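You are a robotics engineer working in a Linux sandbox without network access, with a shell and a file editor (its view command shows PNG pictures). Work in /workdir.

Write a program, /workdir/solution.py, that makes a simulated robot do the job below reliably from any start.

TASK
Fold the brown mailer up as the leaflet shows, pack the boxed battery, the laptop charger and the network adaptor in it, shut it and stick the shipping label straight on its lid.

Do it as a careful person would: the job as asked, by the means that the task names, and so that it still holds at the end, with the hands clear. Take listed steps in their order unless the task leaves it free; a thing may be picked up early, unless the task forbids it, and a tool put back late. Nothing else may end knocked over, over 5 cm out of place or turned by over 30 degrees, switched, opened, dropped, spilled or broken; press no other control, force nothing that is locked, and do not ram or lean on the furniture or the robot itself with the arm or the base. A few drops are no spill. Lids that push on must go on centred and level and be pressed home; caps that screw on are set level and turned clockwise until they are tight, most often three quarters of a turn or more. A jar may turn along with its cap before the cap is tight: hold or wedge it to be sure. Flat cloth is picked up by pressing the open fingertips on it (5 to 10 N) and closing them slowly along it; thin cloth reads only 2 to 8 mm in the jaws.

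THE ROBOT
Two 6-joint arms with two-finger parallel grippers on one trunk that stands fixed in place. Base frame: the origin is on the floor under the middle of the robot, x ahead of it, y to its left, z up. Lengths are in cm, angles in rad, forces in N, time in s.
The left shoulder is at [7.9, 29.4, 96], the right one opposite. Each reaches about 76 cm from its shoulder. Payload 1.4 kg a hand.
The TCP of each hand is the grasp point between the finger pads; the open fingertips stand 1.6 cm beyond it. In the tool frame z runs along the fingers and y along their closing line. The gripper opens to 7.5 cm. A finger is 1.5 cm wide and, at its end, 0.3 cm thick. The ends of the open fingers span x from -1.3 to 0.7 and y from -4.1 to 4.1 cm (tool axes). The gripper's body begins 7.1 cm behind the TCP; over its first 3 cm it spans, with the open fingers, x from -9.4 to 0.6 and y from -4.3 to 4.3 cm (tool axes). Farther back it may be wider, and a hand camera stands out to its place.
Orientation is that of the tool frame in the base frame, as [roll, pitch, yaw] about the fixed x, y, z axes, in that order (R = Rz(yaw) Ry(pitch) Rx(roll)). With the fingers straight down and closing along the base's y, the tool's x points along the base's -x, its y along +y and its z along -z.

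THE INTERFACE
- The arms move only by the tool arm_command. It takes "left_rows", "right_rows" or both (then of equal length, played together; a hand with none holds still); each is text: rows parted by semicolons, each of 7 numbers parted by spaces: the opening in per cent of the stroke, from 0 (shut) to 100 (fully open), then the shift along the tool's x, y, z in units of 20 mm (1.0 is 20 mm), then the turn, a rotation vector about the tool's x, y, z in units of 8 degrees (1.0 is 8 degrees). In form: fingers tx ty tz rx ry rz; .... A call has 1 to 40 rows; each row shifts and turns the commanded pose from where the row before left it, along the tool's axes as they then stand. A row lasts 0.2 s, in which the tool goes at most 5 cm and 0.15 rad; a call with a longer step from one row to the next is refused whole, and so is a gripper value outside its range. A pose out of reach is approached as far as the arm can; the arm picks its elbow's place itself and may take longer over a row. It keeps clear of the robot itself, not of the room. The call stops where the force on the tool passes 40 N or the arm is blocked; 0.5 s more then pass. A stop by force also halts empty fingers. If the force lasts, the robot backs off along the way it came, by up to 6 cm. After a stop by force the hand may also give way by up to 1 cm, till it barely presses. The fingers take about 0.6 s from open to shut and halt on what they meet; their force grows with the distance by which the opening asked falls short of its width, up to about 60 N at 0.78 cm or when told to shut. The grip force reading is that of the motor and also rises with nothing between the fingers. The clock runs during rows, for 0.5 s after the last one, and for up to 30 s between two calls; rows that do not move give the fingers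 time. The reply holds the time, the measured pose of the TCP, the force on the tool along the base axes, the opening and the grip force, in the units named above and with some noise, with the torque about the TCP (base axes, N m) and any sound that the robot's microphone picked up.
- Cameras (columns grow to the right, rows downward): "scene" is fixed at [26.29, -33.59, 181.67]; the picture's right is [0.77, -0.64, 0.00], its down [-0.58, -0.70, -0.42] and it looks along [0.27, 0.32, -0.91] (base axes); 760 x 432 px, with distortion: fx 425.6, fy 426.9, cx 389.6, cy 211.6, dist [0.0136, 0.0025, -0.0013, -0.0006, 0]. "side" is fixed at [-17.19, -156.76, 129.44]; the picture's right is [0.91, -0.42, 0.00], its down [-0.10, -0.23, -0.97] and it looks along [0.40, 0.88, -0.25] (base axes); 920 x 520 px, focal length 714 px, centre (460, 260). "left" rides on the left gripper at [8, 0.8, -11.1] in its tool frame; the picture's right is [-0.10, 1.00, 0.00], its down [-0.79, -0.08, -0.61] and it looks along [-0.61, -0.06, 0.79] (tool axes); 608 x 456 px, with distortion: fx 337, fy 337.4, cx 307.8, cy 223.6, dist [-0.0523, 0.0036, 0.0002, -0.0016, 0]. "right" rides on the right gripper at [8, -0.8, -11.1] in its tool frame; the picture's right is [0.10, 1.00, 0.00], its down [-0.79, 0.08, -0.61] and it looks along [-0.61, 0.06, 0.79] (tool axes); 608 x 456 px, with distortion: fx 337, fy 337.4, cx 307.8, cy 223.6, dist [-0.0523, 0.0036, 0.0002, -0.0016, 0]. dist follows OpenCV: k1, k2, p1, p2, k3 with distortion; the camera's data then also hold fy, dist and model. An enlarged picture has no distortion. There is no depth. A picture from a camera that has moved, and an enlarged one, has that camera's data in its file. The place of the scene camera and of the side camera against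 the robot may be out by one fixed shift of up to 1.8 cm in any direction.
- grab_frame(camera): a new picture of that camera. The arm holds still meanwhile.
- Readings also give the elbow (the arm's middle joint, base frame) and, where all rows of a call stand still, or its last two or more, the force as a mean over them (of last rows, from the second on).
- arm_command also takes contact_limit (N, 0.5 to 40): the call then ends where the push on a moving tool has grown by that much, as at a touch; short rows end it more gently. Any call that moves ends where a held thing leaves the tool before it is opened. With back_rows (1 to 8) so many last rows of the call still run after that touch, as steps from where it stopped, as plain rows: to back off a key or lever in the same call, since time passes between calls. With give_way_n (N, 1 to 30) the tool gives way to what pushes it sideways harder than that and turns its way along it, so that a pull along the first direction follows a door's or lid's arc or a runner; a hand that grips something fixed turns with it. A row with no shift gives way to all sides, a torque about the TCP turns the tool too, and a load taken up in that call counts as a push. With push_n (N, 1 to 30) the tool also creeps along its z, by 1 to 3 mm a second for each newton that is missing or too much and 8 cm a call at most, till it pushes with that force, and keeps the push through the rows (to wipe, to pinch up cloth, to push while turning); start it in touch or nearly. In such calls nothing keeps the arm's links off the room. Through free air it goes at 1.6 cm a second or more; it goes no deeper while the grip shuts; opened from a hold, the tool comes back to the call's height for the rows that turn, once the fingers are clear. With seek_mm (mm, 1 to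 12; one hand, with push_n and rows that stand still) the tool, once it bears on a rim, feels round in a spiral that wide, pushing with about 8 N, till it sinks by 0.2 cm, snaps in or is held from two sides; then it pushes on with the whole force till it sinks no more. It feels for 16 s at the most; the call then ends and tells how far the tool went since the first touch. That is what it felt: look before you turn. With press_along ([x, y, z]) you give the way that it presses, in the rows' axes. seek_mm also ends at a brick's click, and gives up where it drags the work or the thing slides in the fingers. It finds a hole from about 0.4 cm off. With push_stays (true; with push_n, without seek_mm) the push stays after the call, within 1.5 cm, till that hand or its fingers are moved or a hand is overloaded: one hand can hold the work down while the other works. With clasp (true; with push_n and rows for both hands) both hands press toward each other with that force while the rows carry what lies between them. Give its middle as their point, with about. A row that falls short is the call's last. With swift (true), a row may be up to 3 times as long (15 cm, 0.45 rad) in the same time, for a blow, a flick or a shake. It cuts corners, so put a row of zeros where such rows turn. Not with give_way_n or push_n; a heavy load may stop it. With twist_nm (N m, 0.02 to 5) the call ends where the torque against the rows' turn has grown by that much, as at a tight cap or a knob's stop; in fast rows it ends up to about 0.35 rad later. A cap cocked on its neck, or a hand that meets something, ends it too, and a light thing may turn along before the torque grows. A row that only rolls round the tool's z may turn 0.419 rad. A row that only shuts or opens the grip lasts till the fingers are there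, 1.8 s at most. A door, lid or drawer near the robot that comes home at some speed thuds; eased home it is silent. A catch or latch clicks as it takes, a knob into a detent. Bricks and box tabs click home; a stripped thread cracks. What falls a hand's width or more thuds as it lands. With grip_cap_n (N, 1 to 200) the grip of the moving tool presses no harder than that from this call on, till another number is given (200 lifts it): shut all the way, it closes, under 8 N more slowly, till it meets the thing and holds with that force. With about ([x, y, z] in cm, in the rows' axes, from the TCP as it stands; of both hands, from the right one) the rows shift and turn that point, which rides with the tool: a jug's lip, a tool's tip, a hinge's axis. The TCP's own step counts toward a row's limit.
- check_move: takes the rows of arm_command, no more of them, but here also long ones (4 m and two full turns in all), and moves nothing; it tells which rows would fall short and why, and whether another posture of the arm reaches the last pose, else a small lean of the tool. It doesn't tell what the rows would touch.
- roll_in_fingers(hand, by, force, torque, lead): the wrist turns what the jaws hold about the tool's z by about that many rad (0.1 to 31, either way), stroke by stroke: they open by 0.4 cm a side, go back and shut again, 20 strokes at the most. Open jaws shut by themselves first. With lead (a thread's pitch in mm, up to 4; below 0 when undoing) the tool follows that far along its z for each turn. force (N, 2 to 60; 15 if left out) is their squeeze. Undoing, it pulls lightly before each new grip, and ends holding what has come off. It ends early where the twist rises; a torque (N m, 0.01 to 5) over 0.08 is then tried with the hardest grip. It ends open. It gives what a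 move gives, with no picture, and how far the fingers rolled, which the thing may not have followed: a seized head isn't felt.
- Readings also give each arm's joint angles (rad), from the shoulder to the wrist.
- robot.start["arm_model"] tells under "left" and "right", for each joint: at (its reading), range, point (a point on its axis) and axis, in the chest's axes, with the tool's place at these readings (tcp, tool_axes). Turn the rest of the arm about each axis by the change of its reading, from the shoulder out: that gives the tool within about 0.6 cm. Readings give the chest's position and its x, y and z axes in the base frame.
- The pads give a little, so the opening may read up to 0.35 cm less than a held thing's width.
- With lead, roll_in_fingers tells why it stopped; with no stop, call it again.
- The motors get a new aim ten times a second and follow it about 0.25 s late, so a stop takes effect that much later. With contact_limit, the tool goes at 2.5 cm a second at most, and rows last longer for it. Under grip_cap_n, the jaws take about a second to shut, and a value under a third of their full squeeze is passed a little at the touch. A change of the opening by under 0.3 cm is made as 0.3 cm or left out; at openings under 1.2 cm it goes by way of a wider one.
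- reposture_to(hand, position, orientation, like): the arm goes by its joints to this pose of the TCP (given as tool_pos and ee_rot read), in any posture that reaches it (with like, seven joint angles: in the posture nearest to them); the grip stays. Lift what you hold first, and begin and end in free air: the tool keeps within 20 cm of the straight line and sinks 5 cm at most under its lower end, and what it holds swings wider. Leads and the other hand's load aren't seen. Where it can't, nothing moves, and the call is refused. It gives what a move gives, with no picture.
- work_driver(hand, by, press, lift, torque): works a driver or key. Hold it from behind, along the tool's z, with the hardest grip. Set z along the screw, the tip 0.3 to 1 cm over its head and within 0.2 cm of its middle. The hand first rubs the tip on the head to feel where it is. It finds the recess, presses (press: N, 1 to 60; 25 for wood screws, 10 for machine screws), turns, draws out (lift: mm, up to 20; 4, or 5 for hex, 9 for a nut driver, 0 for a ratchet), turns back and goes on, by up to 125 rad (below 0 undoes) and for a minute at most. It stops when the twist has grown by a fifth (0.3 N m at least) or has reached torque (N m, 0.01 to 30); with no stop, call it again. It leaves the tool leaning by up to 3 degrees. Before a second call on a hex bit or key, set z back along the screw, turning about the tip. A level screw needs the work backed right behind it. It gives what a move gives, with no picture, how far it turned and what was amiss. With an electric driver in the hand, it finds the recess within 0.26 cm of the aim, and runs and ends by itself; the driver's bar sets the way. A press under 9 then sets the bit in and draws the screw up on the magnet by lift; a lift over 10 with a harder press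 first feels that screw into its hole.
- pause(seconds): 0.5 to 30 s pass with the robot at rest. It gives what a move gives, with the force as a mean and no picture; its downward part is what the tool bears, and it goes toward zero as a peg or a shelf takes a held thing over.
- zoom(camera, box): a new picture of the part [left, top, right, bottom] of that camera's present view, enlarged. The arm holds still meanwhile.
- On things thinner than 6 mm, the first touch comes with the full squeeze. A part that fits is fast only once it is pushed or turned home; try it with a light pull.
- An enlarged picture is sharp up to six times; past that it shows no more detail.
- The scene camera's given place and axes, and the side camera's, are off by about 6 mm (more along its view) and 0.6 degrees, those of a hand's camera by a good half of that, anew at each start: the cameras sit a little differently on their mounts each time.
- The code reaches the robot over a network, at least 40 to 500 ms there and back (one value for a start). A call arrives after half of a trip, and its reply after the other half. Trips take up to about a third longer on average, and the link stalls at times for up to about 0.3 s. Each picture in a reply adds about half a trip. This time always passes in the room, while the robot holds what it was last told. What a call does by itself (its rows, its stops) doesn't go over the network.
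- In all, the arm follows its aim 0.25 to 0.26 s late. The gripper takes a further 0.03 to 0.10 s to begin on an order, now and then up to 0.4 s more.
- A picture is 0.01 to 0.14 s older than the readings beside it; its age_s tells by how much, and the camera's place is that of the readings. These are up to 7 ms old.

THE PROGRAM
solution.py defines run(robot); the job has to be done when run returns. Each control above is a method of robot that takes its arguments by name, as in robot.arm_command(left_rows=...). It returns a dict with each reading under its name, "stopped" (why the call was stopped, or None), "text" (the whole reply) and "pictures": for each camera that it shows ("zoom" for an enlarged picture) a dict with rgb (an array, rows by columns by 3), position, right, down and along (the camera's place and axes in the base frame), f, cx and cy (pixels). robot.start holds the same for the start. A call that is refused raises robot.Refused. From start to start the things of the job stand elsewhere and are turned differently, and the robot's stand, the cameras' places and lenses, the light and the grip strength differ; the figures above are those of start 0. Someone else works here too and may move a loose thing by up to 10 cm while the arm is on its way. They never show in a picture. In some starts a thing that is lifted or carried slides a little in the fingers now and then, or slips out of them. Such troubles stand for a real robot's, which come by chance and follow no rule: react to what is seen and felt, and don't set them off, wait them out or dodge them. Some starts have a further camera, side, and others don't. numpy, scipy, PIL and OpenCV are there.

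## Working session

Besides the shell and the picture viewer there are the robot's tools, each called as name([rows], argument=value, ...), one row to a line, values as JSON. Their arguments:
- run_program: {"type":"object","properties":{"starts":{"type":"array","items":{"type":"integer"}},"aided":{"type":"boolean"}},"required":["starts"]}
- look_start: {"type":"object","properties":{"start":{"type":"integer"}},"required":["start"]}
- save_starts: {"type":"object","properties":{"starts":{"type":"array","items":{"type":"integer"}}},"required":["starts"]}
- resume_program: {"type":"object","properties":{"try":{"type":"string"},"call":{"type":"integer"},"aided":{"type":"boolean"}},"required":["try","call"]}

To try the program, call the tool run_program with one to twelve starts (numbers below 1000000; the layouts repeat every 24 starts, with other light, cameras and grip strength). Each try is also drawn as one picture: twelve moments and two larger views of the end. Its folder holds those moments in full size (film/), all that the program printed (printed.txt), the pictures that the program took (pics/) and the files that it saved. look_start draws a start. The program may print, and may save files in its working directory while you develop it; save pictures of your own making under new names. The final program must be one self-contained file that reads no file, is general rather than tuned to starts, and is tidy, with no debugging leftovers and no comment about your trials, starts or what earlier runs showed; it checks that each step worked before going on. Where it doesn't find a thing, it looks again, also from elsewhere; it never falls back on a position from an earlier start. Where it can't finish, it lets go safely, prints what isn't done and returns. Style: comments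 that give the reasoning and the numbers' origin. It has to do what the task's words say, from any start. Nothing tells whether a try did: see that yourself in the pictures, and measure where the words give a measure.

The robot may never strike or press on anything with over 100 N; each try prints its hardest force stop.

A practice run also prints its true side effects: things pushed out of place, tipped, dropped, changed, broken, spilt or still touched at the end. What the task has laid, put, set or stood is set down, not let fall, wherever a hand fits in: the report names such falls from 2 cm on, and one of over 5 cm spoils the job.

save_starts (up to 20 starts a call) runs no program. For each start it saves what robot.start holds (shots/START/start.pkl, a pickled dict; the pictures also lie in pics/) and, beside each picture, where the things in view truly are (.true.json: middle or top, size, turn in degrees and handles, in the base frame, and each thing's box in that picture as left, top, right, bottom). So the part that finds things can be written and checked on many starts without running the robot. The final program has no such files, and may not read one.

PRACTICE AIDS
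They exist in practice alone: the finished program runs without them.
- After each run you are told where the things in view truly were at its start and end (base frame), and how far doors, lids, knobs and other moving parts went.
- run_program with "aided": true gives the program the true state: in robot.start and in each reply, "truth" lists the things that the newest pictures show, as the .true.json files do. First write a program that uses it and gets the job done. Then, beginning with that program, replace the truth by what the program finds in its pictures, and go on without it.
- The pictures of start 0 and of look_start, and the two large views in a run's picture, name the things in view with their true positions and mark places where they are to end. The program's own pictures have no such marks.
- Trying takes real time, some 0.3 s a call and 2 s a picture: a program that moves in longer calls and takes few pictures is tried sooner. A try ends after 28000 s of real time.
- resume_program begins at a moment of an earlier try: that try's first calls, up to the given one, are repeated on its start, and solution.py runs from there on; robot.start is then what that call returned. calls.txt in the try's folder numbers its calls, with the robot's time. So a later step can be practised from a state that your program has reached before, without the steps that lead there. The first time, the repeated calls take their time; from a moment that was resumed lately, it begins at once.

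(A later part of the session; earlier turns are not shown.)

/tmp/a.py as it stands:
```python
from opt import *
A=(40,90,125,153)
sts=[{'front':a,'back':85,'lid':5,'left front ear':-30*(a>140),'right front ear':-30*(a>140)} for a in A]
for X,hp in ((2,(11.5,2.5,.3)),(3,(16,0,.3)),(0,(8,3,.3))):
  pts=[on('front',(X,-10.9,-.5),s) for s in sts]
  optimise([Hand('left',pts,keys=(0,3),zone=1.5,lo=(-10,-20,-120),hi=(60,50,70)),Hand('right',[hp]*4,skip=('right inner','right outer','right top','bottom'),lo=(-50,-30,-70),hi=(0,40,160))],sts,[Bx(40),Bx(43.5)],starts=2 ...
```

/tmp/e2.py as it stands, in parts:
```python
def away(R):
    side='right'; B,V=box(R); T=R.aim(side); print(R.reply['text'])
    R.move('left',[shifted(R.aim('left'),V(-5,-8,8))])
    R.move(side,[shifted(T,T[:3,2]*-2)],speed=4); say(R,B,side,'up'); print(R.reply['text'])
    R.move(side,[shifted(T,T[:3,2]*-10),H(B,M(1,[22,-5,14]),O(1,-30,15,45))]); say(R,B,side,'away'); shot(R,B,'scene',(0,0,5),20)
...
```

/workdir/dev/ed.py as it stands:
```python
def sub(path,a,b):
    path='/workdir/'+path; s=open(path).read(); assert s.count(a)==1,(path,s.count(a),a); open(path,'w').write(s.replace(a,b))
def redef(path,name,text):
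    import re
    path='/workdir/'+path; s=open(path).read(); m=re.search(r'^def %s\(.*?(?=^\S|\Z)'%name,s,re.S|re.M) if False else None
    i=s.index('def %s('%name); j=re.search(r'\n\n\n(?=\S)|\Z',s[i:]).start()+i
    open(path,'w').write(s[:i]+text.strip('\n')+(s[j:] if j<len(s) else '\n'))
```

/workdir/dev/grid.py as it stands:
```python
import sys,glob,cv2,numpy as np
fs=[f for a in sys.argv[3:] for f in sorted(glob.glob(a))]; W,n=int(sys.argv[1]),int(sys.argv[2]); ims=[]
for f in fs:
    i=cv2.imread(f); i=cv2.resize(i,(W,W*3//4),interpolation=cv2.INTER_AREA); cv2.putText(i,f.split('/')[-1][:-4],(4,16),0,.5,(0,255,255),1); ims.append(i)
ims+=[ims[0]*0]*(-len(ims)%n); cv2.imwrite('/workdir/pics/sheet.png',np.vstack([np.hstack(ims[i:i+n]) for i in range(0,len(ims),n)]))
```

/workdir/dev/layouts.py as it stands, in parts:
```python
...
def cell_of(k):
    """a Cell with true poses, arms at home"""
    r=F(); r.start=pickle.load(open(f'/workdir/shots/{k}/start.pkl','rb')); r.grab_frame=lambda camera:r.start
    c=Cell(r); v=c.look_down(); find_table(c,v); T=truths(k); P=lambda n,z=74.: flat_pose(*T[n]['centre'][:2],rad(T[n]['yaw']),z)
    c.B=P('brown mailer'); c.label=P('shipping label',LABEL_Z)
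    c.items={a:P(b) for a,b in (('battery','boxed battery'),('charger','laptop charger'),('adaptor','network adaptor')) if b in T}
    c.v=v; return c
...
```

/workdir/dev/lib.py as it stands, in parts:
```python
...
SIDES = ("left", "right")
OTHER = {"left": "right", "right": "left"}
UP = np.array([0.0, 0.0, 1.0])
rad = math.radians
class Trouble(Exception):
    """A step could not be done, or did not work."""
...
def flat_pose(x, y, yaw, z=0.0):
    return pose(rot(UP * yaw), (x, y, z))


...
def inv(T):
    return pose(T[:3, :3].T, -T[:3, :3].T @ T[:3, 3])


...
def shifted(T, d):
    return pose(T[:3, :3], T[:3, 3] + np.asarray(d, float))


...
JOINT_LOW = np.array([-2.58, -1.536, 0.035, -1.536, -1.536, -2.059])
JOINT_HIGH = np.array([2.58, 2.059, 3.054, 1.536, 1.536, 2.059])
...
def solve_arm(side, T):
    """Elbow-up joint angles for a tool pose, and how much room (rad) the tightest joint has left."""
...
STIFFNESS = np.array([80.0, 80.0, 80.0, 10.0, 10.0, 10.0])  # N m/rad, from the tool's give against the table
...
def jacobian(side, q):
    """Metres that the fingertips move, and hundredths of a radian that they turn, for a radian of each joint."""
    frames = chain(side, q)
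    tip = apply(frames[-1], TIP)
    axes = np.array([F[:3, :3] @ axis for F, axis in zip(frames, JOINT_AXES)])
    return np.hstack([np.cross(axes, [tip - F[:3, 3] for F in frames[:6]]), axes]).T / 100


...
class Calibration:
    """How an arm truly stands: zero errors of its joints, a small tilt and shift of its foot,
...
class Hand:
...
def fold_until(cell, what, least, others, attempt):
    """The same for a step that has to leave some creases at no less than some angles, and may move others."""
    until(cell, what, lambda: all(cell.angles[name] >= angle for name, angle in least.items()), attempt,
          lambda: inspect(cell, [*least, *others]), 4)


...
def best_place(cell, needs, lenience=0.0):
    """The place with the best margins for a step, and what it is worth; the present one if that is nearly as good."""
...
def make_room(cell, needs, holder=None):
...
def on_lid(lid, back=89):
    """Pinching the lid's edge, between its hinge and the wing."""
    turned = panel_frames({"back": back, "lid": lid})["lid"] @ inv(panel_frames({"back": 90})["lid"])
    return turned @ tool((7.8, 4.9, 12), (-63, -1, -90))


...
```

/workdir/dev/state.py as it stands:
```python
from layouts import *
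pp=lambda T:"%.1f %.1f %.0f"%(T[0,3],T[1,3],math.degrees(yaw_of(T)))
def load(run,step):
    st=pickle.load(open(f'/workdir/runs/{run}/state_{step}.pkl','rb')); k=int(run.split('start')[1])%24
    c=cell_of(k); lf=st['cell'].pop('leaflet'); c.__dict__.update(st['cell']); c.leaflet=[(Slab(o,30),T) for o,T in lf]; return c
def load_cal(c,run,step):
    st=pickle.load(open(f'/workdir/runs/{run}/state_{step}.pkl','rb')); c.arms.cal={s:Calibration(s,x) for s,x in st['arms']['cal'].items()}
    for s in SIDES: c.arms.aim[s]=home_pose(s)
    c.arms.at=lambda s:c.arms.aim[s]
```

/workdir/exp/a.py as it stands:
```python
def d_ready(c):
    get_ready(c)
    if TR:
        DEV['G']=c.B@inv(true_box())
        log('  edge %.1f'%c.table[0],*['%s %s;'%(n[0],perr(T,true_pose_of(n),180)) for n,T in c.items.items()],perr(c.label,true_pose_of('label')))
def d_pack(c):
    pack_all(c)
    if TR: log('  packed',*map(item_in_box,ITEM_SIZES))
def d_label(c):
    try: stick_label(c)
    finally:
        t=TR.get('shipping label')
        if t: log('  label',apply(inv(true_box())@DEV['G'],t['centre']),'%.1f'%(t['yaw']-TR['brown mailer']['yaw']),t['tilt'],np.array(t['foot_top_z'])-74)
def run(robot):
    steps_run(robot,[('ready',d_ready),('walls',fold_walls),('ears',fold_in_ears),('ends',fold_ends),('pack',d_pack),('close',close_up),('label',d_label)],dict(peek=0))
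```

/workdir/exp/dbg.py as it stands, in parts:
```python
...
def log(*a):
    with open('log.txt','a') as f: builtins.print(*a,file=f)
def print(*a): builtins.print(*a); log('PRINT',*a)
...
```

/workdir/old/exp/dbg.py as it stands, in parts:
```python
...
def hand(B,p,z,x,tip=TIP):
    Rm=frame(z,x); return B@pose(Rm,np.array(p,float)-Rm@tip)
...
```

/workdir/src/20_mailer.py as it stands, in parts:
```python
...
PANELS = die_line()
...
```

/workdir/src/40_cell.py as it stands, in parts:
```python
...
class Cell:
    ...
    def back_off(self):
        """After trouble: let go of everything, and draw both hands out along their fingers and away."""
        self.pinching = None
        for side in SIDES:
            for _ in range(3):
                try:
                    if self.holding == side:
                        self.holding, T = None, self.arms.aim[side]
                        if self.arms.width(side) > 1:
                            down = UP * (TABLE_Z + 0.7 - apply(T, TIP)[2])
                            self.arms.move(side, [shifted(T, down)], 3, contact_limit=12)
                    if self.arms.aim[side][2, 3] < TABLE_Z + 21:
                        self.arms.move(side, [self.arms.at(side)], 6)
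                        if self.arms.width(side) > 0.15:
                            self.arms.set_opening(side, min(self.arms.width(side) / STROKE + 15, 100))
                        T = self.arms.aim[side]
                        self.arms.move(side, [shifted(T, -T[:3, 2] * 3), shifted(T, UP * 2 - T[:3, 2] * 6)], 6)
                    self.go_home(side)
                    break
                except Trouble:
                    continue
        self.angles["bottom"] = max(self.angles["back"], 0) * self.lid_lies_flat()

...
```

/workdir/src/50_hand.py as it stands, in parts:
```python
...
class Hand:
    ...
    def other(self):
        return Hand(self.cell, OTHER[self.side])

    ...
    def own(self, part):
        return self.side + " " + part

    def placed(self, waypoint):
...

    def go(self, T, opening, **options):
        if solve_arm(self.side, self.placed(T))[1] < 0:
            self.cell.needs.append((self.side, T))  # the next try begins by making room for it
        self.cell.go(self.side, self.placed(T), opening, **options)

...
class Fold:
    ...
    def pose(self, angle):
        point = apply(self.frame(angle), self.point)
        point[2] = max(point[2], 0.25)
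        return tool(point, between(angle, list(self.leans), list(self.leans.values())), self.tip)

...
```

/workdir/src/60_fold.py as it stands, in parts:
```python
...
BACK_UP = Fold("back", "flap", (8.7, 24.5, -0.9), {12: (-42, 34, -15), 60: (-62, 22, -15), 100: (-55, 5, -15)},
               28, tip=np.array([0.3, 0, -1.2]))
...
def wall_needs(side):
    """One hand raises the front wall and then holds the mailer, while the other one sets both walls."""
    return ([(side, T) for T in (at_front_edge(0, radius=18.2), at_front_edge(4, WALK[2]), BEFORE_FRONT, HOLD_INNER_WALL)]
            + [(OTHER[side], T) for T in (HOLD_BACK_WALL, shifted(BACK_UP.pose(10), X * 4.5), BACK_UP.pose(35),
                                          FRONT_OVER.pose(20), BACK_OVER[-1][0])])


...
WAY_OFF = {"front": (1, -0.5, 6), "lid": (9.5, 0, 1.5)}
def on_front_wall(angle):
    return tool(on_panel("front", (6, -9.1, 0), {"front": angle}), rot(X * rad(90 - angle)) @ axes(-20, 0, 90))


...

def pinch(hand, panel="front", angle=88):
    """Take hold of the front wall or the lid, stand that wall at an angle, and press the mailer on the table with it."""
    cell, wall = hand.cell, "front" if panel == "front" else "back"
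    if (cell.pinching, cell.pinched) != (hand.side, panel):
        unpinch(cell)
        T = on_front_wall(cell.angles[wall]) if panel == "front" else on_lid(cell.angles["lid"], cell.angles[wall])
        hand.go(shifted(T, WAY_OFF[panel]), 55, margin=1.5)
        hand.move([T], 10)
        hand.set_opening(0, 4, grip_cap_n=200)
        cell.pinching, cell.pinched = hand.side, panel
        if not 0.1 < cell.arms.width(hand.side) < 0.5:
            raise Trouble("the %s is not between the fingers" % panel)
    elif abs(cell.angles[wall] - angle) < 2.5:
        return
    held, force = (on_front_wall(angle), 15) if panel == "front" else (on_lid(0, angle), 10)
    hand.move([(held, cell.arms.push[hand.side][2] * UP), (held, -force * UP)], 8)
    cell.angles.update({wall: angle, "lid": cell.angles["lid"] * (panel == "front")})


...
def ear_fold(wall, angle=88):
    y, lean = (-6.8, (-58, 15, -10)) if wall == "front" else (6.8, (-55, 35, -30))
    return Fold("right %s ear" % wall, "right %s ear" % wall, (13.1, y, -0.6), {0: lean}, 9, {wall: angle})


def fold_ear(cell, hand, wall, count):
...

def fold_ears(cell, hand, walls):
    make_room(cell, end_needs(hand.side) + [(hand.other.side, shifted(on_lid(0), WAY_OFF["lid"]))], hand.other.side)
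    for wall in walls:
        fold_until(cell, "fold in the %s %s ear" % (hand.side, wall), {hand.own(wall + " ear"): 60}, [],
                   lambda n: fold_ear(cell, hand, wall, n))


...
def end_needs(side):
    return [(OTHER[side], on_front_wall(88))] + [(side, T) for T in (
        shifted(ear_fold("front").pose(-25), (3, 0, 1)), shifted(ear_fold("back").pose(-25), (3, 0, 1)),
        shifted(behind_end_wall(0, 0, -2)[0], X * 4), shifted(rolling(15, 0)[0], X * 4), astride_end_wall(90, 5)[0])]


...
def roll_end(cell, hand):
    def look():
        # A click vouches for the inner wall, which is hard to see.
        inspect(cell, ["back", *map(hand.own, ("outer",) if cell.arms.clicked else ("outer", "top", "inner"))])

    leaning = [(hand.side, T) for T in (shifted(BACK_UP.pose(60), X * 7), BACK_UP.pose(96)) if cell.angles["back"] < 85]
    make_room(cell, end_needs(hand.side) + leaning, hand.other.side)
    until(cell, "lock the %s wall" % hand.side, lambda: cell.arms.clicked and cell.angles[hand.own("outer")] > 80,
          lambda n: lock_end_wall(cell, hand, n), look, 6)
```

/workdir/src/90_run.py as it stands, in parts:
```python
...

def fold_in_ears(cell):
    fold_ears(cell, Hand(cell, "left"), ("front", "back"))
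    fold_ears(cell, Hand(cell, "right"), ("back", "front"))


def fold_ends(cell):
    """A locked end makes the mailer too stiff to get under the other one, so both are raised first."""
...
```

```bash
cd /workdir; cat > /tmp/o.py <<'E'
from state import *
c=load('144_start15','walls')
np.set_printoptions(precision=2,suppress=True)
print(JOINT_LOW,JOINT_HIGH)
for B in (flat_pose(37.5,0,rad(-103),74),flat_pose(40.5,0,rad(-89),74),flat_pose(42.4,-2.8,rad(-93),74)):
  for ang in (85,73):
    T=B@on_lid(0,ang); cal=c.arms.cal['right']
    q=solve_arm('right',inv(cal.foot)@T)[0]-cal.offsets
    J=jacobian('right',q); q2=q+J.T@np.array([0,0,-10,0,0,0.])/STIFFNESS
    C=100*J/STIFFNESS@J.T
    print(pp(B),ang,q,q2,'diag',np.diag(C))
print(cal.x*np.r_[[57.3]*8,[1]*3,[57.3]*3,[1]*3])
print(PANELS['right back ear'])
E
dev/py /tmp/o.py; sed -n 1,84p src/20_mailer.py
```

```text
[-2.58 -1.54  0.04 -1.54 -1.54 -2.06] [2.58 2.06 3.05 1.54 1.54 2.06]
37.5 0.0 -103 85 [ 0.1   0.55  2.29 -0.18 -1.04  2.23] [ 0.1   0.6   2.32 -0.09 -0.88  2.23] diag [0.41 0.19 0.53 0.   0.   0.  ]
37.5 0.0 -103 73 [ 0.07  0.66  2.08  0.13 -1.11  2.22] [ 0.07  0.71  2.1   0.19 -0.94  2.23] diag [0.36 0.2  0.56 0.   0.   0.  ]
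40.5 0.0 -89 85 [ 0.1   0.85  1.64  0.61 -1.1   1.73] [ 0.1   0.9   1.67  0.62 -0.92  1.73] diag [0.33 0.23 0.59 0.   0.   0.  ]
40.5 0.0 -89 73 [ 0.09  1.03  1.32  0.98 -1.12  1.71] [ 0.09  1.08  1.34  0.97 -0.94  1.73] diag [0.3  0.25 0.61 0.   0.   0.  ]
42.4 -2.8 -93 85 [ 0.02  0.85  1.64  0.63 -1.1   1.71] [ 0.02  0.9   1.67  0.64 -0.92  1.72] diag [0.31 0.24 0.59 0.   0.   0.  ]
42.4 -2.8 -93 73 [ 0.02  1.03  1.32  0.99 -1.12  1.7 ] [ 0.02  1.08  1.34  0.98 -0.94  1.71] diag [0.29 0.26 0.6  0.   0.   0.  ]
[0. 0. 0. 0. 0. 0. 0. 0. 0. 0. 0. 0. 0. 0. 0. 0. 0.]
('back', (9.98, 0), (0, -1), [(9.98, 5.23), (13.94, 5.23), (14.35, 5.64), (14.35, 10.36), (11.87, 11.83), (9.98, 11.98)])


# ---------------------------------------------------------------------------
# The mailer. Its own frame lies on the table under the middle of its bottom
# panel: X along its length, Y from the front wall to the lid, Z up. Outlines
# are those of the flat die-cut blank, measured in enlarged pictures.
# ---------------------------------------------------------------------------
TABLE_Z = 74.0
BOARD = 0.3


def mirrored(points):
    return [(-x, y) for x, y in points[::-1]]


def both_halves(points):
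    return points + mirrored(points)


def die_line():
    """name -> (parent, point on the crease, its axis, outline); a positive turn folds a panel up.
    The bottom counts as hinged to the table, since it tips up about the back crease when the lid weighs it down."""
    panels = {
        "bottom": (None, (0, 4.9), (-1, 0), both_halves([(10.32, -4.9), (10.32, 4.9)])),
        "front": ("bottom", (0, -4.9), (-1, 0), both_halves([(9.98, -12.12), (9.98, -4.9)])),
        "back": ("bottom", (0, 4.9), (1, 0), both_halves([(9.98, 4.9), (9.98, 12.2)])),
        "lid": ("back", (0, 12.2), (1, 0), both_halves([(9.22, 12.2), (9.22, 21.68)])),
        "flap": ("lid", (0, 21.68), (1, 0), both_halves(
            [(8.68, 21.68), (8.68, 26.15), (8.52, 26.98), (8.05, 27.67), (7.33, 28.14), (6.5, 28.3)])),
    }
    ear = [(9.98, 5.23), (13.94, 5.23), (14.35, 5.64), (14.35, 10.36), (11.87, 11.83), (9.98, 11.98)]
    ends = {
        "front ear": ("front", 9.98, [(x, -y) for x, y in ear[::-1]]),
        "back ear": ("back", 9.98, ear),
        "outer": ("bottom", 10.32, [(10.32, -4.9), (10.8, -5.02), (17.62, -5.02), (17.62, 5.02),
                                    (10.8, 5.02), (10.32, 4.9)]),
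        "top": ("outer", 17.62, [(17.62, -4.62), (18.31, -4.62), (18.31, 4.62), (17.62, 4.62)]),
        "inner": ("top", 18.31, [(18.31, -4.62), (25.22, -4.32), (25.22, 4.32), (18.31, 4.62)]),
        "wing": ("lid", 9.22, [(9.22, 12.46), (10.24, 12.56), (11.28, 12.93), (12.34, 13.47), (13.4, 14.27),
                               (14.42, 15.23), (15.48, 16.48), (15.48, 18.77), (9.22, 21.0)]),
    }
    for name, (parent, x, outline) in ends.items():
        for side, s in (("left", -1), ("right", 1)):
            up = parent if parent in panels else side + " " + parent
            panels[side + " " + name] = (up, (s * x, 0), (0, -s), outline if s > 0 else mirrored(outline))
    return panels


PANELS = die_line()
CREASES = list(PANELS)
SLABS = {name: Slab(panel[3], BOARD) for name, panel in PANELS.items()}


def panel_frames(angles):
    """Where each panel's flat coordinates lie in the mailer's frame, for crease angles in degrees."""
    frames = {None: pose(p=(0, 0, BOARD / 2))}
    for name in CREASES:
        parent, point, axis, _ = PANELS[name]
        frames[name] = frames[parent] @ about(np.array([*point, 0.0]), np.array([*axis, 0.0]) * rad(angles.get(name, 0)))
    del frames[None]
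    return frames


def mailer_parts(B, angles):
    return [(SLABS[name], B @ T) for name, T in panel_frames(angles).items()]


# ---------------------------------------------------------------------------
# The other things; each has its frame under its middle
# ---------------------------------------------------------------------------
ITEM_SIZES = {"battery": (16.4, 5.6, 1.7), "charger": (9.2, 4.4, 2.3), "adaptor": (6.6, 2.6, 1.6)}
ITEM_SLABS = {name: block(*size) for name, size in ITEM_SIZES.items()}
# The label's frame lies in its middle; it juts out from the feeder toward -Y, as far as the peel edge.
LABEL = block(7.6, 7.6, 0.04)
FEEDER = block(12.0, 11.8, 7.5)
LABEL_Z = TABLE_Z + 7.5


def item_parts(name, T):
    return [(ITEM_SLABS[name], T @ pose(p=UP * ITEM_SIZES[name][2] / 2))]


def feeder_parts(L):
    return [(FEEDER, L @ pose(p=(0, 4.5, -3.75))), (LABEL, L)]
```

```bash
cd /workdir; ls runs/144_start22/pics | grep png | tail -8 | tr '\n' ' '; python3 dev/grid.py 600 2 $(ls runs/144_start22/pics/*.png | tail -4); grep -B6 -A8 "STOP" runs/144_start10/log.txt | cut -c1-150; grep -h "shut [lr]" runs/144_start*/log.txt | cut -c1-100
```

```text
519_left.png 523_zoom.png 528_zoom.png 531_left.png 535_right.png 567_zoom.png 571_left.png 573_zoom.png     shut l [10.1  2.7  3.2] lag [-0.1 -0.2 -0.7] F [-1.  3. -5.] w0.88
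    locked 32 l [10.7  1.3  1. ] lag [-0.8  1.2  1.3] F [  1.   5. -27.] w1.05
  see 443 b87 lo89 lt90/70 li90/109
    shut l [10.3  2.2  2.2] lag [-0.4  0.3  0.1] F [-1.  1. -1.] w0.88
    locked 32 l [10.9  1.4  1. ] lag [-1.   1.1  1.3] F [  1.   5. -27.] w0.88
    456 heard: click
   STOP 456 stopped in row 1 (left hand): the force on the tool passed its limit at 42 N (the readings are from after the 
   again lock the left wall stopped in row 1 (left hand): the force on the tool passed its limit at 42 N (the readings are from after the stop); the c
  see 475 f91 b91 l-3
  see 484 b91 lo89
    up r [ 9.1  0.7 13.3] lag [ 0.1  0.1 -0.2] F [-2.  1. -1.] w0.00
    rolled r [9.2 1.7 5.9] lag [-0.2  0.7  0.5] F [ 1.  1. -2.] w7.49
    shut r [9.4 2.6 3.3] lag [ 0.6 -0.1 -0.8] F [ 0.  3. -5.] w1.54
    shut r [9.7 2.8 2.5] lag [ 0.2 -0.3 -0.5] F [-0.  1. -2.] w0.84
    499 heard: click
    shut l [10.1  2.7  3.2] lag [-0.1 -0.2 -0.7] F [-1.  3. -5.] w0.88
    shut l [10.3  2.2  2.2] lag [-0.4  0.3  0.1] F [-1.  1. -1.] w0.88
    shut r [9.4 2.6 3.3] lag [ 0.6 -0.1 -0.8] F [ 0.  3. -5.] w1.54
    shut r [9.7 2.8 2.5] lag [ 0.2 -0.3 -0.5] F [-0.  1. -2.] w0.84
    shut l [10.1  2.7  3.2] lag [-0.1 -0.2 -0.6] F [-1.  2. -4.] w0.86
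    shut r [9.1 2.7 3.1] lag [ 0.9 -0.2 -0.5] F [ 1.  2. -2.] w1.73
    shut r [9.5 3.  2.5] lag [ 0.4 -0.5 -0.6] F [ 0.  1. -2.] w0.86
    shut l [10.2  2.9  3.5] lag [-0.2 -0.4 -1. ] F [-1.  3. -6.] w0.86
    shut r [9.7 2.7 3.3] lag [ 0.3 -0.2 -0.8] F [-1.  2. -4.] w0.86
    shut r [10.4  2.4  2.3] lag [-0.5  0.1 -0. ] F [-1.  1. -1.] w0.86
    shut r [10.4  2.4  2.2] lag [-0.4  0.1  0. ] F [-1.  0. -1.] w0.86
    shut l [9.5 2.7 2.9] lag [ 0.5 -0.2 -0.3] F [ 0.  1. -1.] w2.15
    shut l [9.6 2.8 2.6] lag [ 0.4 -0.3 -0.6] F [-0.  2. -3.] w1.87
    shut l [9.8 2.8 2.6] lag [ 0.1 -0.3 -0.6] F [-1.  2. -3.] w1.21
    shut r [9.9 2.8 3.2] lag [ 0.  -0.3 -0.6] F [-0.  2. -3.] w0.86
    shut l [10.2  2.5  3.2] lag [-0.2  0.  -0.6] F [-1.  4. -7.] w0.85
    shut r [9.8 2.6 3.6] lag [ 0.1 -0.1 -1. ] F [-1.  4. -6.] w1.65
    shut r [10.1  2.8  2.8] lag [-0.1 -0.3 -0.8] F [-1.  3. -5.] w0.85
    shut l [10.3  2.5  3.2] lag [-0.4 -0.  -0.6] F [-1.  3. -5.] w0.84
    shut r [8.8 2.5 3.3] lag [ 1.2 -0.  -0.8] F [ 1.  2. -3.] w1.82
    shut r [8.8 2.7 2.7] lag [ 1.1 -0.2 -0.8] F [ 1.  1. -2.] w1.66
    shut r [9.2 2.8 2.6] lag [ 0.8 -0.3 -0.7] F [ 1.  1. -2.] w0.86
```

View /workdir/pics/sheet.png

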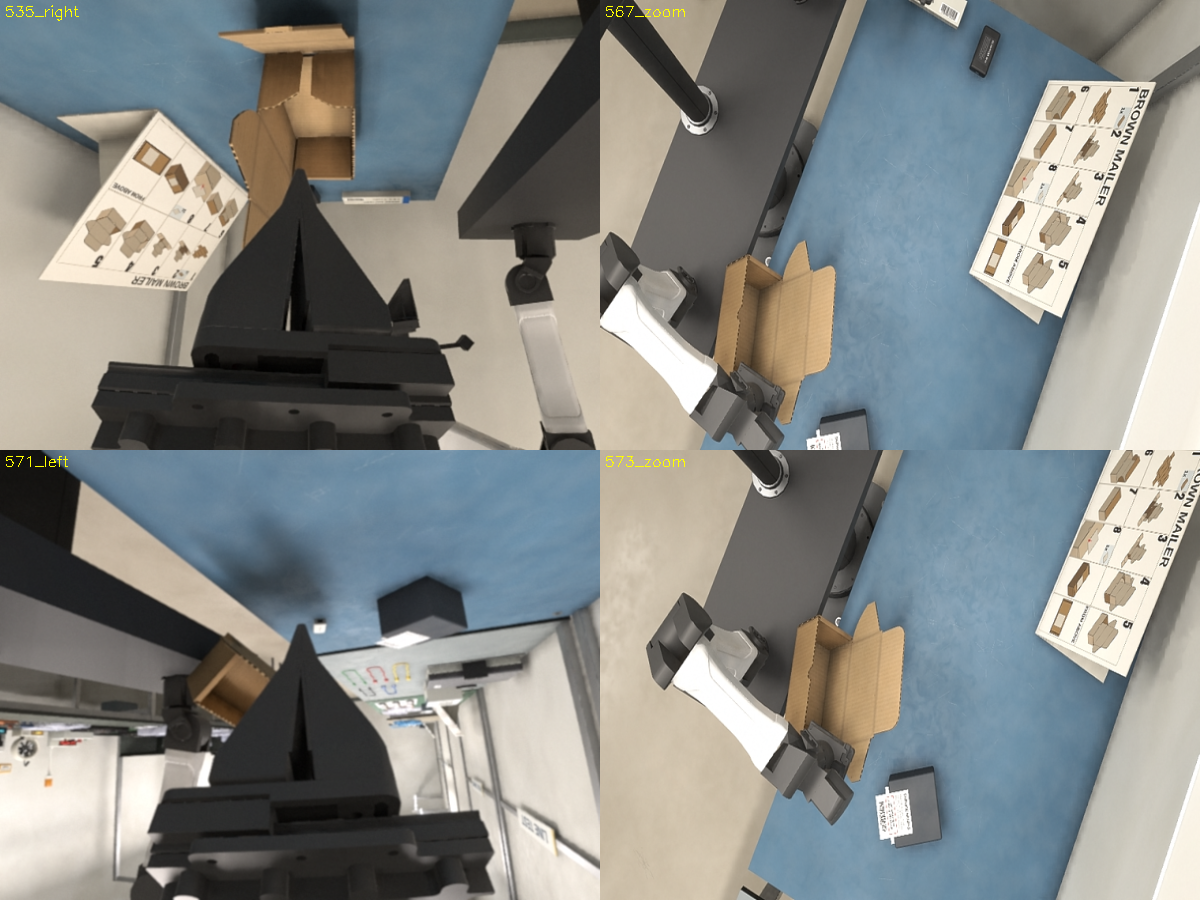

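```bash
cd /workdir; cat > /tmp/e.py <<'E'
from ed import *
sub('src/40_cell.py','''        """After trouble: let go of everything, and draw both hands out along their fingers and away."""
        self.pinching = None
        for side in SIDES:
''','''        """After trouble: let go of everything, and draw both hands out along their fingers and away.
        The hand that holds the mailer goes last, since sprung card may cling to the other one."""
        order, self.pinching = sorted(SIDES, key=lambda side: side == self.pinching), None
        for side in order:
''')
sub('src/40_cell.py','''[shifted(T, -T[:3, 2] * 3), shifted(T, UP * 2 - T[:3, 2] * 6)], 6)''','''[shifted(T, -T[:3, 2] * 3), shifted(T, UP * 2 - T[:3, 2] * 8)], 6)''')
sub('src/50_hand.py','''    def go(self, T, opening, **options):
        if solve_arm(self.side, self.placed(T))[1] < 0:
            self.cell.needs.append((self.side, T))  # the next try begins by making room for it
        self.cell.go''','''    def check_reach(self, T):
        if solve_arm(self.side, self.placed(T))[1] < 0:
            self.cell.needs.append((self.side, T))  # the next try begins by making room for it
            raise Trouble("the %s hand can't reach its work" % self.side)

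    def go(self, T, opening, **options):
        self.check_reach(T)
        self.cell.go''')
sub('src/60_fold.py','''        hand.go(shifted(T, WAY_OFF[panel]), 55, margin=1.5)
''','''        hand.check_reach(T)
        hand.go(shifted(T, WAY_OFF[panel]), 55, margin=1.5)
''')
sub('src/60_fold.py','''def pinch(hand, panel''','''def lid_needs(side):
    return [(side, T) for T in (shifted(on_lid(0), WAY_OFF["lid"]), on_lid(0, 83))]


def pinch(hand, panel''')
sub('src/60_fold.py','''end_needs(hand.side) + [(hand.other.side, shifted(on_lid(0), WAY_OFF["lid"]))], hand''','''end_needs(hand.side) + lid_needs(hand.other.side), hand''')
sub('src/60_fold.py','''    leaning = [(hand.side, T) for T in (shifted(BACK_UP.pose(60), X * 7), BACK_UP.pose(96)) if cell.angles["back"] < 85]
    make_room(cell, end_needs(hand.side) + leaning, hand.other.side)
''','''    needs = end_needs(hand.side)
    if cell.angles[hand.other.own("outer")] < 80:
        needs += [(hand.side, T) for T in (shifted(BACK_UP.pose(60), X * 7), BACK_UP.pose(96))]
    elif cell.angles["back"] <= 84:
        needs += lid_needs(hand.other.side)
    make_room(cell, needs, hand.other.side)
''')
E
cd dev; PYTHONPATH=. python3 /tmp/e.py; cd ..; cat >> exp/dbg.py <<'E'
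_cmd=Calibration.command; _clip=[0,0]
def _command(s,T,push):
    q=solve_arm(s.side,inv(s.foot)@T)[0]-s.offsets
    if push.any(): q=q+jacobian(s.side,q).T@push/STIFFNESS
    d=q-np.clip(q,JOINT_LOW+.02,JOINT_HIGH-.02); k=np.abs(d).argmax()
    if abs(d[k])>.05:
        f=[x.name for x in traceback.extract_stack() if x.name not in('_command','<dictcomp>','send','play','move','move_both','<lambda>')][-1]
        if (f,k)!=_clip[0] or abs(d[k])>1.6*_clip[1]: _clip[:]=(f,k),abs(d[k]); log('   CLIP',f,s.side[0],'j%d %.2f'%(k+1,d[k]))
    return _cmd(s,T,push)
Calibration.command=_command
E
python3 build.py exp/dbg.py exp/trk.py exp/a.py; cat > /tmp/o.py <<'E'
from state import *
for k in range(24):
    c=cell_of(k); c.angles.update(front=84,back=85); out=[]
    c.B=flat_pose(41,0,rad(-90),74)
    for side in SIDES:
        B,w=best_place(c,end_needs(side)+lid_needs(OTHER[side])); out.append('%s %.1f'%(pp(B),w))
    print(k,*out,sep=' | ')
E
dev/py /tmp/o.py; cat dev/brief.sh
```

```text
0 | 41.0 0.0 -90 3.0 | 41.0 0.0 -90 3.0
1 | 41.0 0.0 -90 3.0 | 41.0 0.0 -90 2.3
2 | 41.0 0.0 -90 3.0 | 41.0 0.0 -90 3.0
3 | 45.0 7.5 -82 2.8 | 40.5 17.5 -68 2.6
4 | 41.0 0.0 -90 3.0 | 41.0 0.0 -90 3.0
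5 | 41.0 0.0 -90 3.0 | 41.0 0.0 -90 3.0
6 | 41.0 0.0 -90 2.9 | 41.0 0.0 -90 2.9
7 | 41.0 0.0 -90 2.3 | 41.0 0.0 -90 2.3
8 | 36.0 -5.0 -96 2.9 | 37.5 10.0 -89 1.7
9 | 41.0 0.0 -90 3.0 | 39.0 2.5 -89 2.9
10 | 41.0 0.0 -90 3.0 | 41.0 0.0 -90 3.0
11 | 41.0 0.0 -90 2.2 | 45.0 12.5 -68 2.7
12 | 41.0 0.0 -90 3.0 | 41.0 0.0 -90 3.0
13 | 41.0 0.0 -90 3.0 | 41.0 0.0 -90 3.0
14 | 41.0 0.0 -90 2.9 | 39.0 2.5 -89 2.9
15 | 45.0 7.5 -82 2.7 | 40.5 17.5 -68 1.4
16 | 41.0 0.0 -90 3.0 | 39.0 7.5 -89 2.8
17 | 45.0 10.0 -82 1.5 | 41.0 0.0 -90 0.0
18 | 41.0 0.0 -90 3.0 | 45.0 10.0 -75 2.8
19 | 41.0 0.0 -90 3.0 | 41.0 0.0 -90 3.0
20 | 41.0 0.0 -90 3.0 | 41.0 0.0 -90 3.0
21 | 45.0 0.0 -89 2.9 | 45.0 0.0 -89 2.9
22 | 41.0 0.0 -90 3.0 | 39.0 7.5 -89 2.8
23 | 41.0 0.0 -90 3.0 | 39.0 7.5 -89 2.8
#!/bin/bash
cd /workdir; n=$(ls runs | tail -1 | cut -d_ -f1)
for d in runs/${1:-$n}_start${2:-*}; do echo "#### $d"; grep -E 'slip|again|FAIL|STOP|PRINT|ERR|moved|tilt|packed|^  label|lift|^== (close|label)|Error|File' $d/log.txt | cut -c1-${W:-150}; done
```

```bash
cd /workdir; cat > /tmp/e.py <<'E'
from ed import *
redef('src/60_fold.py','fold_ears','''def ear_needs(side, wall):
    fold = ear_fold(wall)
    held = [(OTHER[side], on_front_wall(88))] if wall == "front" else lid_needs(OTHER[side])
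    return held + [(side, shifted(fold.pose(-35), (3, 0, 1))), (side, fold.pose(138))]


def fold_in_ears(cell):
    for side, wall in (("left", "front"), ("left", "back"), ("right", "back"), ("right", "front")):
        hand = Hand(cell, side)
        make_room(cell, ear_needs(side, wall), OTHER[side])
        fold_until(cell, "fold in the %s %s ear" % (side, wall), {hand.own(wall + " ear"): 60}, [],
                   lambda n: fold_ear(cell, hand, wall, n))
''')
sub('src/60_fold.py','''        shifted(ear_fold("front").pose(-25), (3, 0, 1)), shifted(ear_fold("back").pose(-25), (3, 0, 1)),
''','')
sub('src/90_run.py','''def fold_in_ears(cell):
    fold_ears(cell, Hand(cell, "left"), ("front", "back"))
    fold_ears(cell, Hand(cell, "right"), ("back", "front"))


''','')
E
cd dev; PYTHONPATH=. python3 /tmp/e.py; cd ..; python3 build.py exp/dbg.py exp/trk.py exp/a.py; cat > /tmp/o.py <<'E'
from state import *
for k in (3,7,8,9,11,15,16,17,18,21,22,23):
    c=cell_of(k); c.angles.update(front=84,back=85); out=[]
    c.B=best_place(c,wall_needs('right'))[0]
    for n in [ear_needs(*a) for a in (("left", "front"), ("left", "back"), ("right", "back"), ("right", "front"))]+[end_needs(s) for s in('right','left','left','right')]:
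        B,w=best_place(c,n); out.append('%s %.1f'%('' if B is c.B else pp(B),w)); c.B=B
    print(k,*out,sep=' | ')
E
dev/py /tmp/o.py
```

```text
3 |  2.6 | 40.5 5.0 -82 2.9 |  2.6 |  2.9 | 37.5 -5.0 -96 2.9 |  2.9 |  2.9 |  2.9
7 |  3.0 |  3.0 |  3.0 |  3.0 |  3.0 |  3.0 |  3.0 |  3.0
8 | 40.5 0.0 -96 3.0 | 36.0 0.0 -89 2.9 | 37.5 12.5 -82 2.7 |  2.7 | 39.0 0.0 -89 3.0 |  3.0 |  3.0 |  3.0
9 | 40.5 0.0 -89 3.0 |  3.0 | 40.5 2.5 -89 2.9 |  2.9 |  2.5 |  2.9 |  2.9 |  2.5
11 | 40.5 0.0 -89 3.0 |  2.3 | 40.5 5.0 -89 2.9 |  2.9 | 40.5 10.0 -96 2.8 |  2.8 |  2.8 |  2.8
15 | 40.5 2.5 -96 2.9 | 40.5 12.5 -75 2.7 |  2.7 |  2.7 | 42.0 15.0 -103 2.7 | 40.5 2.5 -96 2.9 |  2.9 | 42.0 15.0 -103 2.7
16 | 40.5 0.0 -89 3.0 |  3.0 |  3.0 |  3.0 | 40.5 5.0 -96 2.9 |  2.9 |  2.9 |  2.9
17 | 39.0 0.0 -103 2.9 | 40.5 12.5 -75 2.7 | 43.5 12.5 -68 2.7 | 40.5 5.0 -96 2.9 | 42.0 17.5 -103 2.6 | 39.0 0.0 -103 2.9 |  2.9 | 42.0 17.5 -103 2.6
18 | 40.5 0.0 -89 3.0 |  3.0 | 40.5 2.5 -89 2.9 |  2.3 | 45.0 10.0 -75 2.8 |  2.8 |  2.8 |  2.8
21 |  2.8 | 45.0 0.0 -89 2.9 |  2.9 |  2.9 |  2.9 |  2.9 |  2.9 |  2.9
22 | 40.5 0.0 -89 3.0 |  3.0 |  2.6 |  3.0 | 40.5 5.0 -96 2.9 |  2.9 |  2.9 |  2.9
23 | 40.5 0.0 -89 3.0 |  3.0 |  3.0 |  3.0 | 40.5 7.5 -89 2.8 |  2.8 |  2.8 |  2.8
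```

```bash
cd /workdir; python3 build.py && python3 dev/names.py; python3 build.py exp/dbg.py exp/trk.py exp/a.py; cp -r src old/src_ctx21a
```

```text
unused []
make_room {'worth'}
long lines 5 lines 2645
```

run_program(starts=[39,41,42,43,44,45,46,47,32,33,26,35], aided=true)

```text
start 39: the program ran to its end; ended at 1964 s after 895 calls; force stops 0; side effects: none; picture: runs/153_start39/film.png
truly, at the start (base frame, cm): brown mailer middle [50.8, 15.6, 74.1], turned 54.0 degrees; boxed battery middle [54.6, 46.0, 74.8], turned 23.0 degrees; brown mailer inside top [50.4, 15.9, 74.3], turned 54.0 degrees; laptop charger middle [36.5, 45.6, 75.1], turned -72.0 degrees; network adaptor middle [31.9, -27.8, 74.8], turned 62.0 degrees; shipping label middle [45.5, -30.5, 81.5], turned -97.0 degrees; brown mailer left inner wall middle [38.0, -2.2, 74.1], turned to 0.0 degrees (shut 90.0, open 0.0); brown mailer left wall top middle [40.3, 1.0, 74.1], turned to 0.0 degrees (shut 90.0, open 0.0); brown mailer left back ear middle [36.9, 10.6, 74.1], turned to 0.0 degrees (shut 90.0, open 0.0); brown mailer left outer wall middle [42.6, 4.2, 74.1], turned to -0.0 degrees (shut 90.0, open 0.0); brown mailer left lid wing middle [30.2, 15.7, 74.1], turned to 0.0 degrees (shut 90.0, open 0.0); brown mailer lid middle [37.0, 25.5, 74.1], turned to -0.0 degrees (shut 90.0, open 0.0); brown mailer tuck flap middle [30.4, 30.1, 74.1], turned to -0.0 degrees (shut 90.0, open 0.0); brown mailer back wall middle [43.8, 20.6, 74.1], turned to -0.0 degrees (shut 90.0, open 0.0); brown mailer left front ear middle [50.5, 0.9, 74.1], turned to -0.0 degrees (shut 90.0, open 0.0); brown mailer right lid wing middle [44.0, 35.1, 74.1], turned to 0.0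 degrees (shut 90.0, open 0.0)
truly, at the end (base frame, cm): brown mailer middle [36.2, -7.0, 74.1], turned -93.0 degrees; boxed battery middle [36.4, -6.7, 75.1], turned 86.0 degrees; brown mailer inside top [36.6, -7.0, 74.3], turned -93.0 degrees; laptop charger middle [38.2, -4.1, 77.1], turned -94.0 degrees; network adaptor middle [37.2, -12.0, 76.8], turned -4.0 degrees; shipping label middle [45.5, -30.5, 81.5], turned -97.0 degrees; brown mailer right wall top middle [35.6, -17.0, 81.4], turned to 92.7 degrees (shut 90.0, open 0.0); brown mailer right front ear middle [32.8, -16.8, 77.7], turned to 89.4 degrees (shut 90.0, open 0.0); brown mailer right outer wall middle [35.6, -17.3, 77.8], turned to 89.7 degrees (shut 90.0, open 0.0); brown mailer right lid wing middle [35.9, -16.3, 78.7], turned to 88.3 degrees (shut 90.0, open 0.0); brown mailer right inner wall middle [35.6, -16.7, 77.9], turned to 87.5 degrees (shut 90.0, open 0.0); brown mailer right back ear middle [38.3, -17.1, 77.6], turned to 89.4 degrees (shut 90.0, open 0.0); label feeder middle [50.0, -31.0, 77.7], turned -97.0 degrees; brown mailer lid middle [36.3, -7.0, 81.4], turned to 89.8 degrees (shut 90.0, open 0.0); brown mailer tuck flap middle [31.6, -6.7, 78.0], turned to 89.8 degrees (shut 90.0, open 0.0); brown mailer front wall middle [31.3, -6.7, 77.8], turned to 89.4 degrees (shut 90.0, open 0.0)
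truly, parts that move: brown mailer left inner wall turns from 90 (shut) to 0 (open) degrees: 0 at the start, -0.2 to 112 on the way, 98.1 at the end; brown mailer left wall top turns from 90 (shut) to 0 (open) degrees: 0 at the start, -0.4 to 84.6 on the way, 81.2 at the end; brown mailer left back ear turns from 90 (shut) to 0 (open) degrees: 0 at the start, -30.3 to 130.7 on the way, 89.4 at the end; brown mailer left outer wall turns from 90 (shut) to 0 (open) degrees: -0 at the start, -0.1 to 90.3 on the way, 89.7 at the end; brown mailer left lid wing turns from 90 (shut) to 0 (open) degrees: 0 at the start, -1.3 to 126.7 on the way, 89.2 at the end; brown mailer lid turns from 90 (shut) to 0 (open) degrees: -0 at the start, -37.3 to 91.5 on the way, 89.8 at the end; brown mailer tuck flap turns from 90 (shut) to 0 (open) degrees: -0 at the start, -1.4 to 132.1 on the way, 89.8 at the end; brown mailer back wall turns from 90 (shut) to 0 (open) degrees: -0 at the start, -0.2 to 149.3 on the way, 90.9 at the end

start 41: the program ran to its end; ended at 2065 s after 811 calls; force stops 0; side effects: none; picture: runs/153_start41/film.png
truly, at the start (base frame, cm): brown mailer middle [46.3, 11.0, 74.1], turned -131.0 degrees; boxed battery middle [56.3, 42.3, 74.8], turned -80.0 degrees; brown mailer inside top [46.6, 10.7, 74.3], turned -131.0 degrees; laptop charger middle [40.1, 38.3, 75.1], turned 157.0 degrees; network adaptor middle [35.0, -16.1, 74.8], turned -124.0 degrees; shipping label middle [44.6, -29.2, 81.5], turned -65.0 degrees; brown mailer right inner wall middle [32.0, -5.5, 74.1], turned to 0.0 degrees (shut 90.0, open 0.0); brown mailer right wall top middle [34.5, -2.6, 74.1], turned to 0.0 degrees (shut 90.0, open 0.0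); brown mailer right outer wall middle [37.1, 0.4, 74.1], turned to -0.0 degrees (shut 90.0, open 0.0); brown mailer right front ear middle [32.0, 7.3, 74.1], turned to -0.0 degrees (shut 90.0, open 0.0); brown mailer right back ear middle [44.7, -3.7, 74.1], turned to 0.0 degrees (shut 90.0, open 0.0); brown mailer front wall middle [39.9, 16.6, 74.1], turned to -0.0 degrees (shut 90.0, open 0.0); brown mailer right lid wing middle [51.2, -9.0, 74.1], turned to 0.0 degrees (shut 90.0, open 0.0); brown mailer back wall middle [52.8, 5.4, 74.1], turned to -0.0 degrees (shut 90.0, open 0.0); label feeder middle [48.6, -27.3, 77.7], turned -65.0 degrees; brown mailer lid middle [59.1, -0.2, 74.1], turned to -0.0 degrees (shut 90.0, open 0.0)
truly, at the end (base frame, cm): brown mailer middle [35.5, -6.3, 74.1], turned -95.0 degrees; boxed battery middle [35.7, -6.0, 75.1], turned -95.0 degrees; brown mailer inside top [35.9, -6.4, 74.3], turned -95.0 degrees; laptop charger middle [36.6, -3.9, 77.1], turned 84.0 degrees; network adaptor middle [35.7, -11.4, 76.8], turned -5.0 degrees; shipping label middle [35.4, -7.7, 81.4], turned -94.0 degrees; brown mailer right wall top middle [34.6, -16.3, 81.5], turned to 89.7 degrees (shut 90.0, open 0.0); brown mailer right front ear middle [31.9, -16.1, 77.7], turned to 89.4 degrees (shut 90.0, open 0.0); brown mailer right outer wall middle [34.6, -16.7, 77.8], turned to 89.6 degrees (shut 90.0, open 0.0); brown mailer right lid wing middle [35.0, -15.6, 78.6], turned to 89.2 degrees (shut 90.0, open 0.0); brown mailer right inner wall middle [34.7, -15.9, 77.9], turned to 89.7 degrees (shut 90.0, open 0.0); brown mailer right back ear middle [37.3, -16.6, 77.6], turned to 89.4 degrees (shut 90.0, open 0.0); label feeder middle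 [48.6, -27.3, 77.7], turned -65.0 degrees; brown mailer lid middle [35.6, -6.4, 81.2], turned to 91.4 degrees (shut 90.0, open 0.0); brown mailer front wall middle [30.6, -5.9, 77.8], turned to 89.3 degrees (shut 90.0, open 0.0); brown mailer tuck flap middle [30.9, -5.9, 77.7], turned to 88.2 degrees (shut 90.0, open 0.0)
truly, parts that move: brown mailer right inner wall turns from 90 (shut) to 0 (open) degrees: 0 at the start, -1 to 111.4 on the way, 89.7 at the end; brown mailer right wall top turns from 90 (shut) to 0 (open) degrees: 0 at the start, -1.1 to 91 on the way, 89.7 at the end; brown mailer right outer wall turns from 90 (shut) to 0 (open) degrees: -0 at the start, -0 to 90.3 on the way, 89.6 at the end; brown mailer right front ear turns from 90 (shut) to 0 (open) degrees: -0 at the start, -9.9 to 142.4 on the way, 89.4 at the end; brown mailer right back ear turns from 90 (shut) to 0 (open) degrees: 0 at the start, -31 to 128.8 on the way, 89.4 at the end; brown mailer front wall turns from 90 (shut) to 0 (open) degrees: -0 at the start, -0 to 141.3 on the way, 89.3 at the end; brown mailer right lid wing turns from 90 (shut) to 0 (open) degrees: 0 at the start, -0.3 to 134 on the way, 89.2 at the end; brown mailer back wall turns from 90 (shut) to 0 (open) degrees: -0 at the start, -0 to 149.4 on the way, 91 at the end

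start 42: the program ran to its end; ended at 1846 s after 843 calls; force stops 0; side effects: none; picture: runs/153_start42/film.png
truly, at the start (base frame, cm): brown mailer middle [46.4, -21.0, 74.1], turned -16.0 degrees; boxed battery middle [40.9, 26.0, 74.8], turned -12.0 degrees; brown mailer inside top [46.5, -20.6, 74.3], turned -16.0 degrees; laptop charger middle [30.1, 11.0, 75.1], turned 158.0 degrees; network adaptor middle [27.8, -36.9, 74.8], turned 95.0 degrees; shipping label middle [35.1, -38.5, 81.5], turned -115.0 degrees; brown mailer left front ear middle [32.5, -25.8, 74.1], turned to -0.0 degrees (shut 90.0, open 0.0); brown mailer left outer wall middle [33.0, -17.2, 74.1], turned to -0.0 degrees (shut 90.0, open 0.0); brown mailer left wall top middle [29.1, -16.1, 74.1], turned to 0.0 degrees (shut 90.0, open 0.0); brown mailer left lid wing middle [39.6, -1.6, 74.1], turned to 0.0 degrees (shut 90.0, open 0.0); label feeder middle [39.2, -40.4, 77.7], turned -115.0 degrees; brown mailer left inner wall middle [25.4, -15.0, 74.1], turned to 0.0 degrees (shut 90.0, open 0.0); brown mailer left back ear middle [37.0, -9.6, 74.1], turned to 0.0 degrees (shut 90.0, open 0.0); brown mailer front wall middle [44.1, -29.2, 74.1], turned to -0.0 degrees (shut 90.0, open 0.0); brown mailer lid middle [51.0, -4.7, 74.1], turned to -0.0 degrees (shut 90.0, open 0.0); brown mailer back wall middle [48.8, -12.7, 74.1], turned to -0.0 degrees (shut 90.0, open 0.0)
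truly, at the end (base frame, cm): brown mailer middle [36.9, -0.1, 74.1], turned -88.0 degrees; boxed battery middle [37.1, 0.1, 75.1], turned -88.0 degrees; brown mailer inside top [37.3, 0.0, 74.3], turned -88.0 degrees; laptop charger middle [37.0, 2.5, 77.1], turned 92.0 degrees; network adaptor middle [34.2, -6.0, 77.4], turned -178.0 degrees; shipping label middle [36.5, -1.3, 81.4], turned -88.0 degrees; label feeder middle [39.2, -40.4, 77.7], turned -115.0 degrees; brown mailer left wall top middle [36.7, 10.0, 81.4], turned to 93.1 degrees (shut 90.0, open 0.0); brown mailer right wall top middle [37.2, -10.1, 81.5], turned to 82.7 degrees (shut 90.0, open 0.0); brown mailer left front ear middle [33.9, 9.9, 77.7], turned to 89.4 degrees (shut 90.0, open 0.0); brown mailer left outer wall middle [36.6, 10.3, 77.8], turned to 89.6 degrees (shut 90.0, open 0.0); brown mailer right front ear middle [34.4, -10.1, 77.7], turned to 89.4 degrees (shut 90.0, open 0.0); brown mailer left lid wing middle [36.9, 9.2, 78.6], turned to 89.2 degrees (shut 90.0, open 0.0); brown mailer left inner wall middle [36.7, 9.6, 77.9], turned to 86.4 degrees (shut 90.0, open 0.0); brown mailer right outer wall middle [37.2, -10.4, 77.8], turned to 89.7 degrees (shut 90.0, open 0.0); brown mailer left back ear middle [39.3, 10.0, 77.6], turned to 89.4 degrees (shut 90.0, open 0.0)
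truly, parts that move: brown mailer left front ear turns from 90 (shut) to 0 (open) degrees: -0 at the start, -7 to 151.3 on the way, 89.4 at the end; brown mailer left outer wall turns from 90 (shut) to 0 (open) degrees: -0 at the start, -0 to 90.3 on the way, 89.6 at the end; brown mailer left wall top turns from 90 (shut) to 0 (open) degrees: 0 at the start, -0.4 to 93.5 on the way, 93.1 at the end; brown mailer left lid wing turns from 90 (shut) to 0 (open) degrees: 0 at the start, -0.2 to 135.6 on the way, 89.2 at the end; brown mailer left inner wall turns from 90 (shut) to 0 (open) degrees: 0 at the start, 0 to 106.9 on the way, 86.4 at the end; brown mailer left back ear turns from 90 (shut) to 0 (open) degrees: 0 at the start, -28.2 to 150.3 on the way, 89.4 at the end; brown mailer front wall turns from 90 (shut) to 0 (open) degrees: -0 at the start, -0.2 to 139.9 on the way, 89.3 at the end; brown mailer lid turns from 90 (shut) to 0 (open) degrees: -0 at the start, -39.9 to 91.5 on the way, 91.5 at the end

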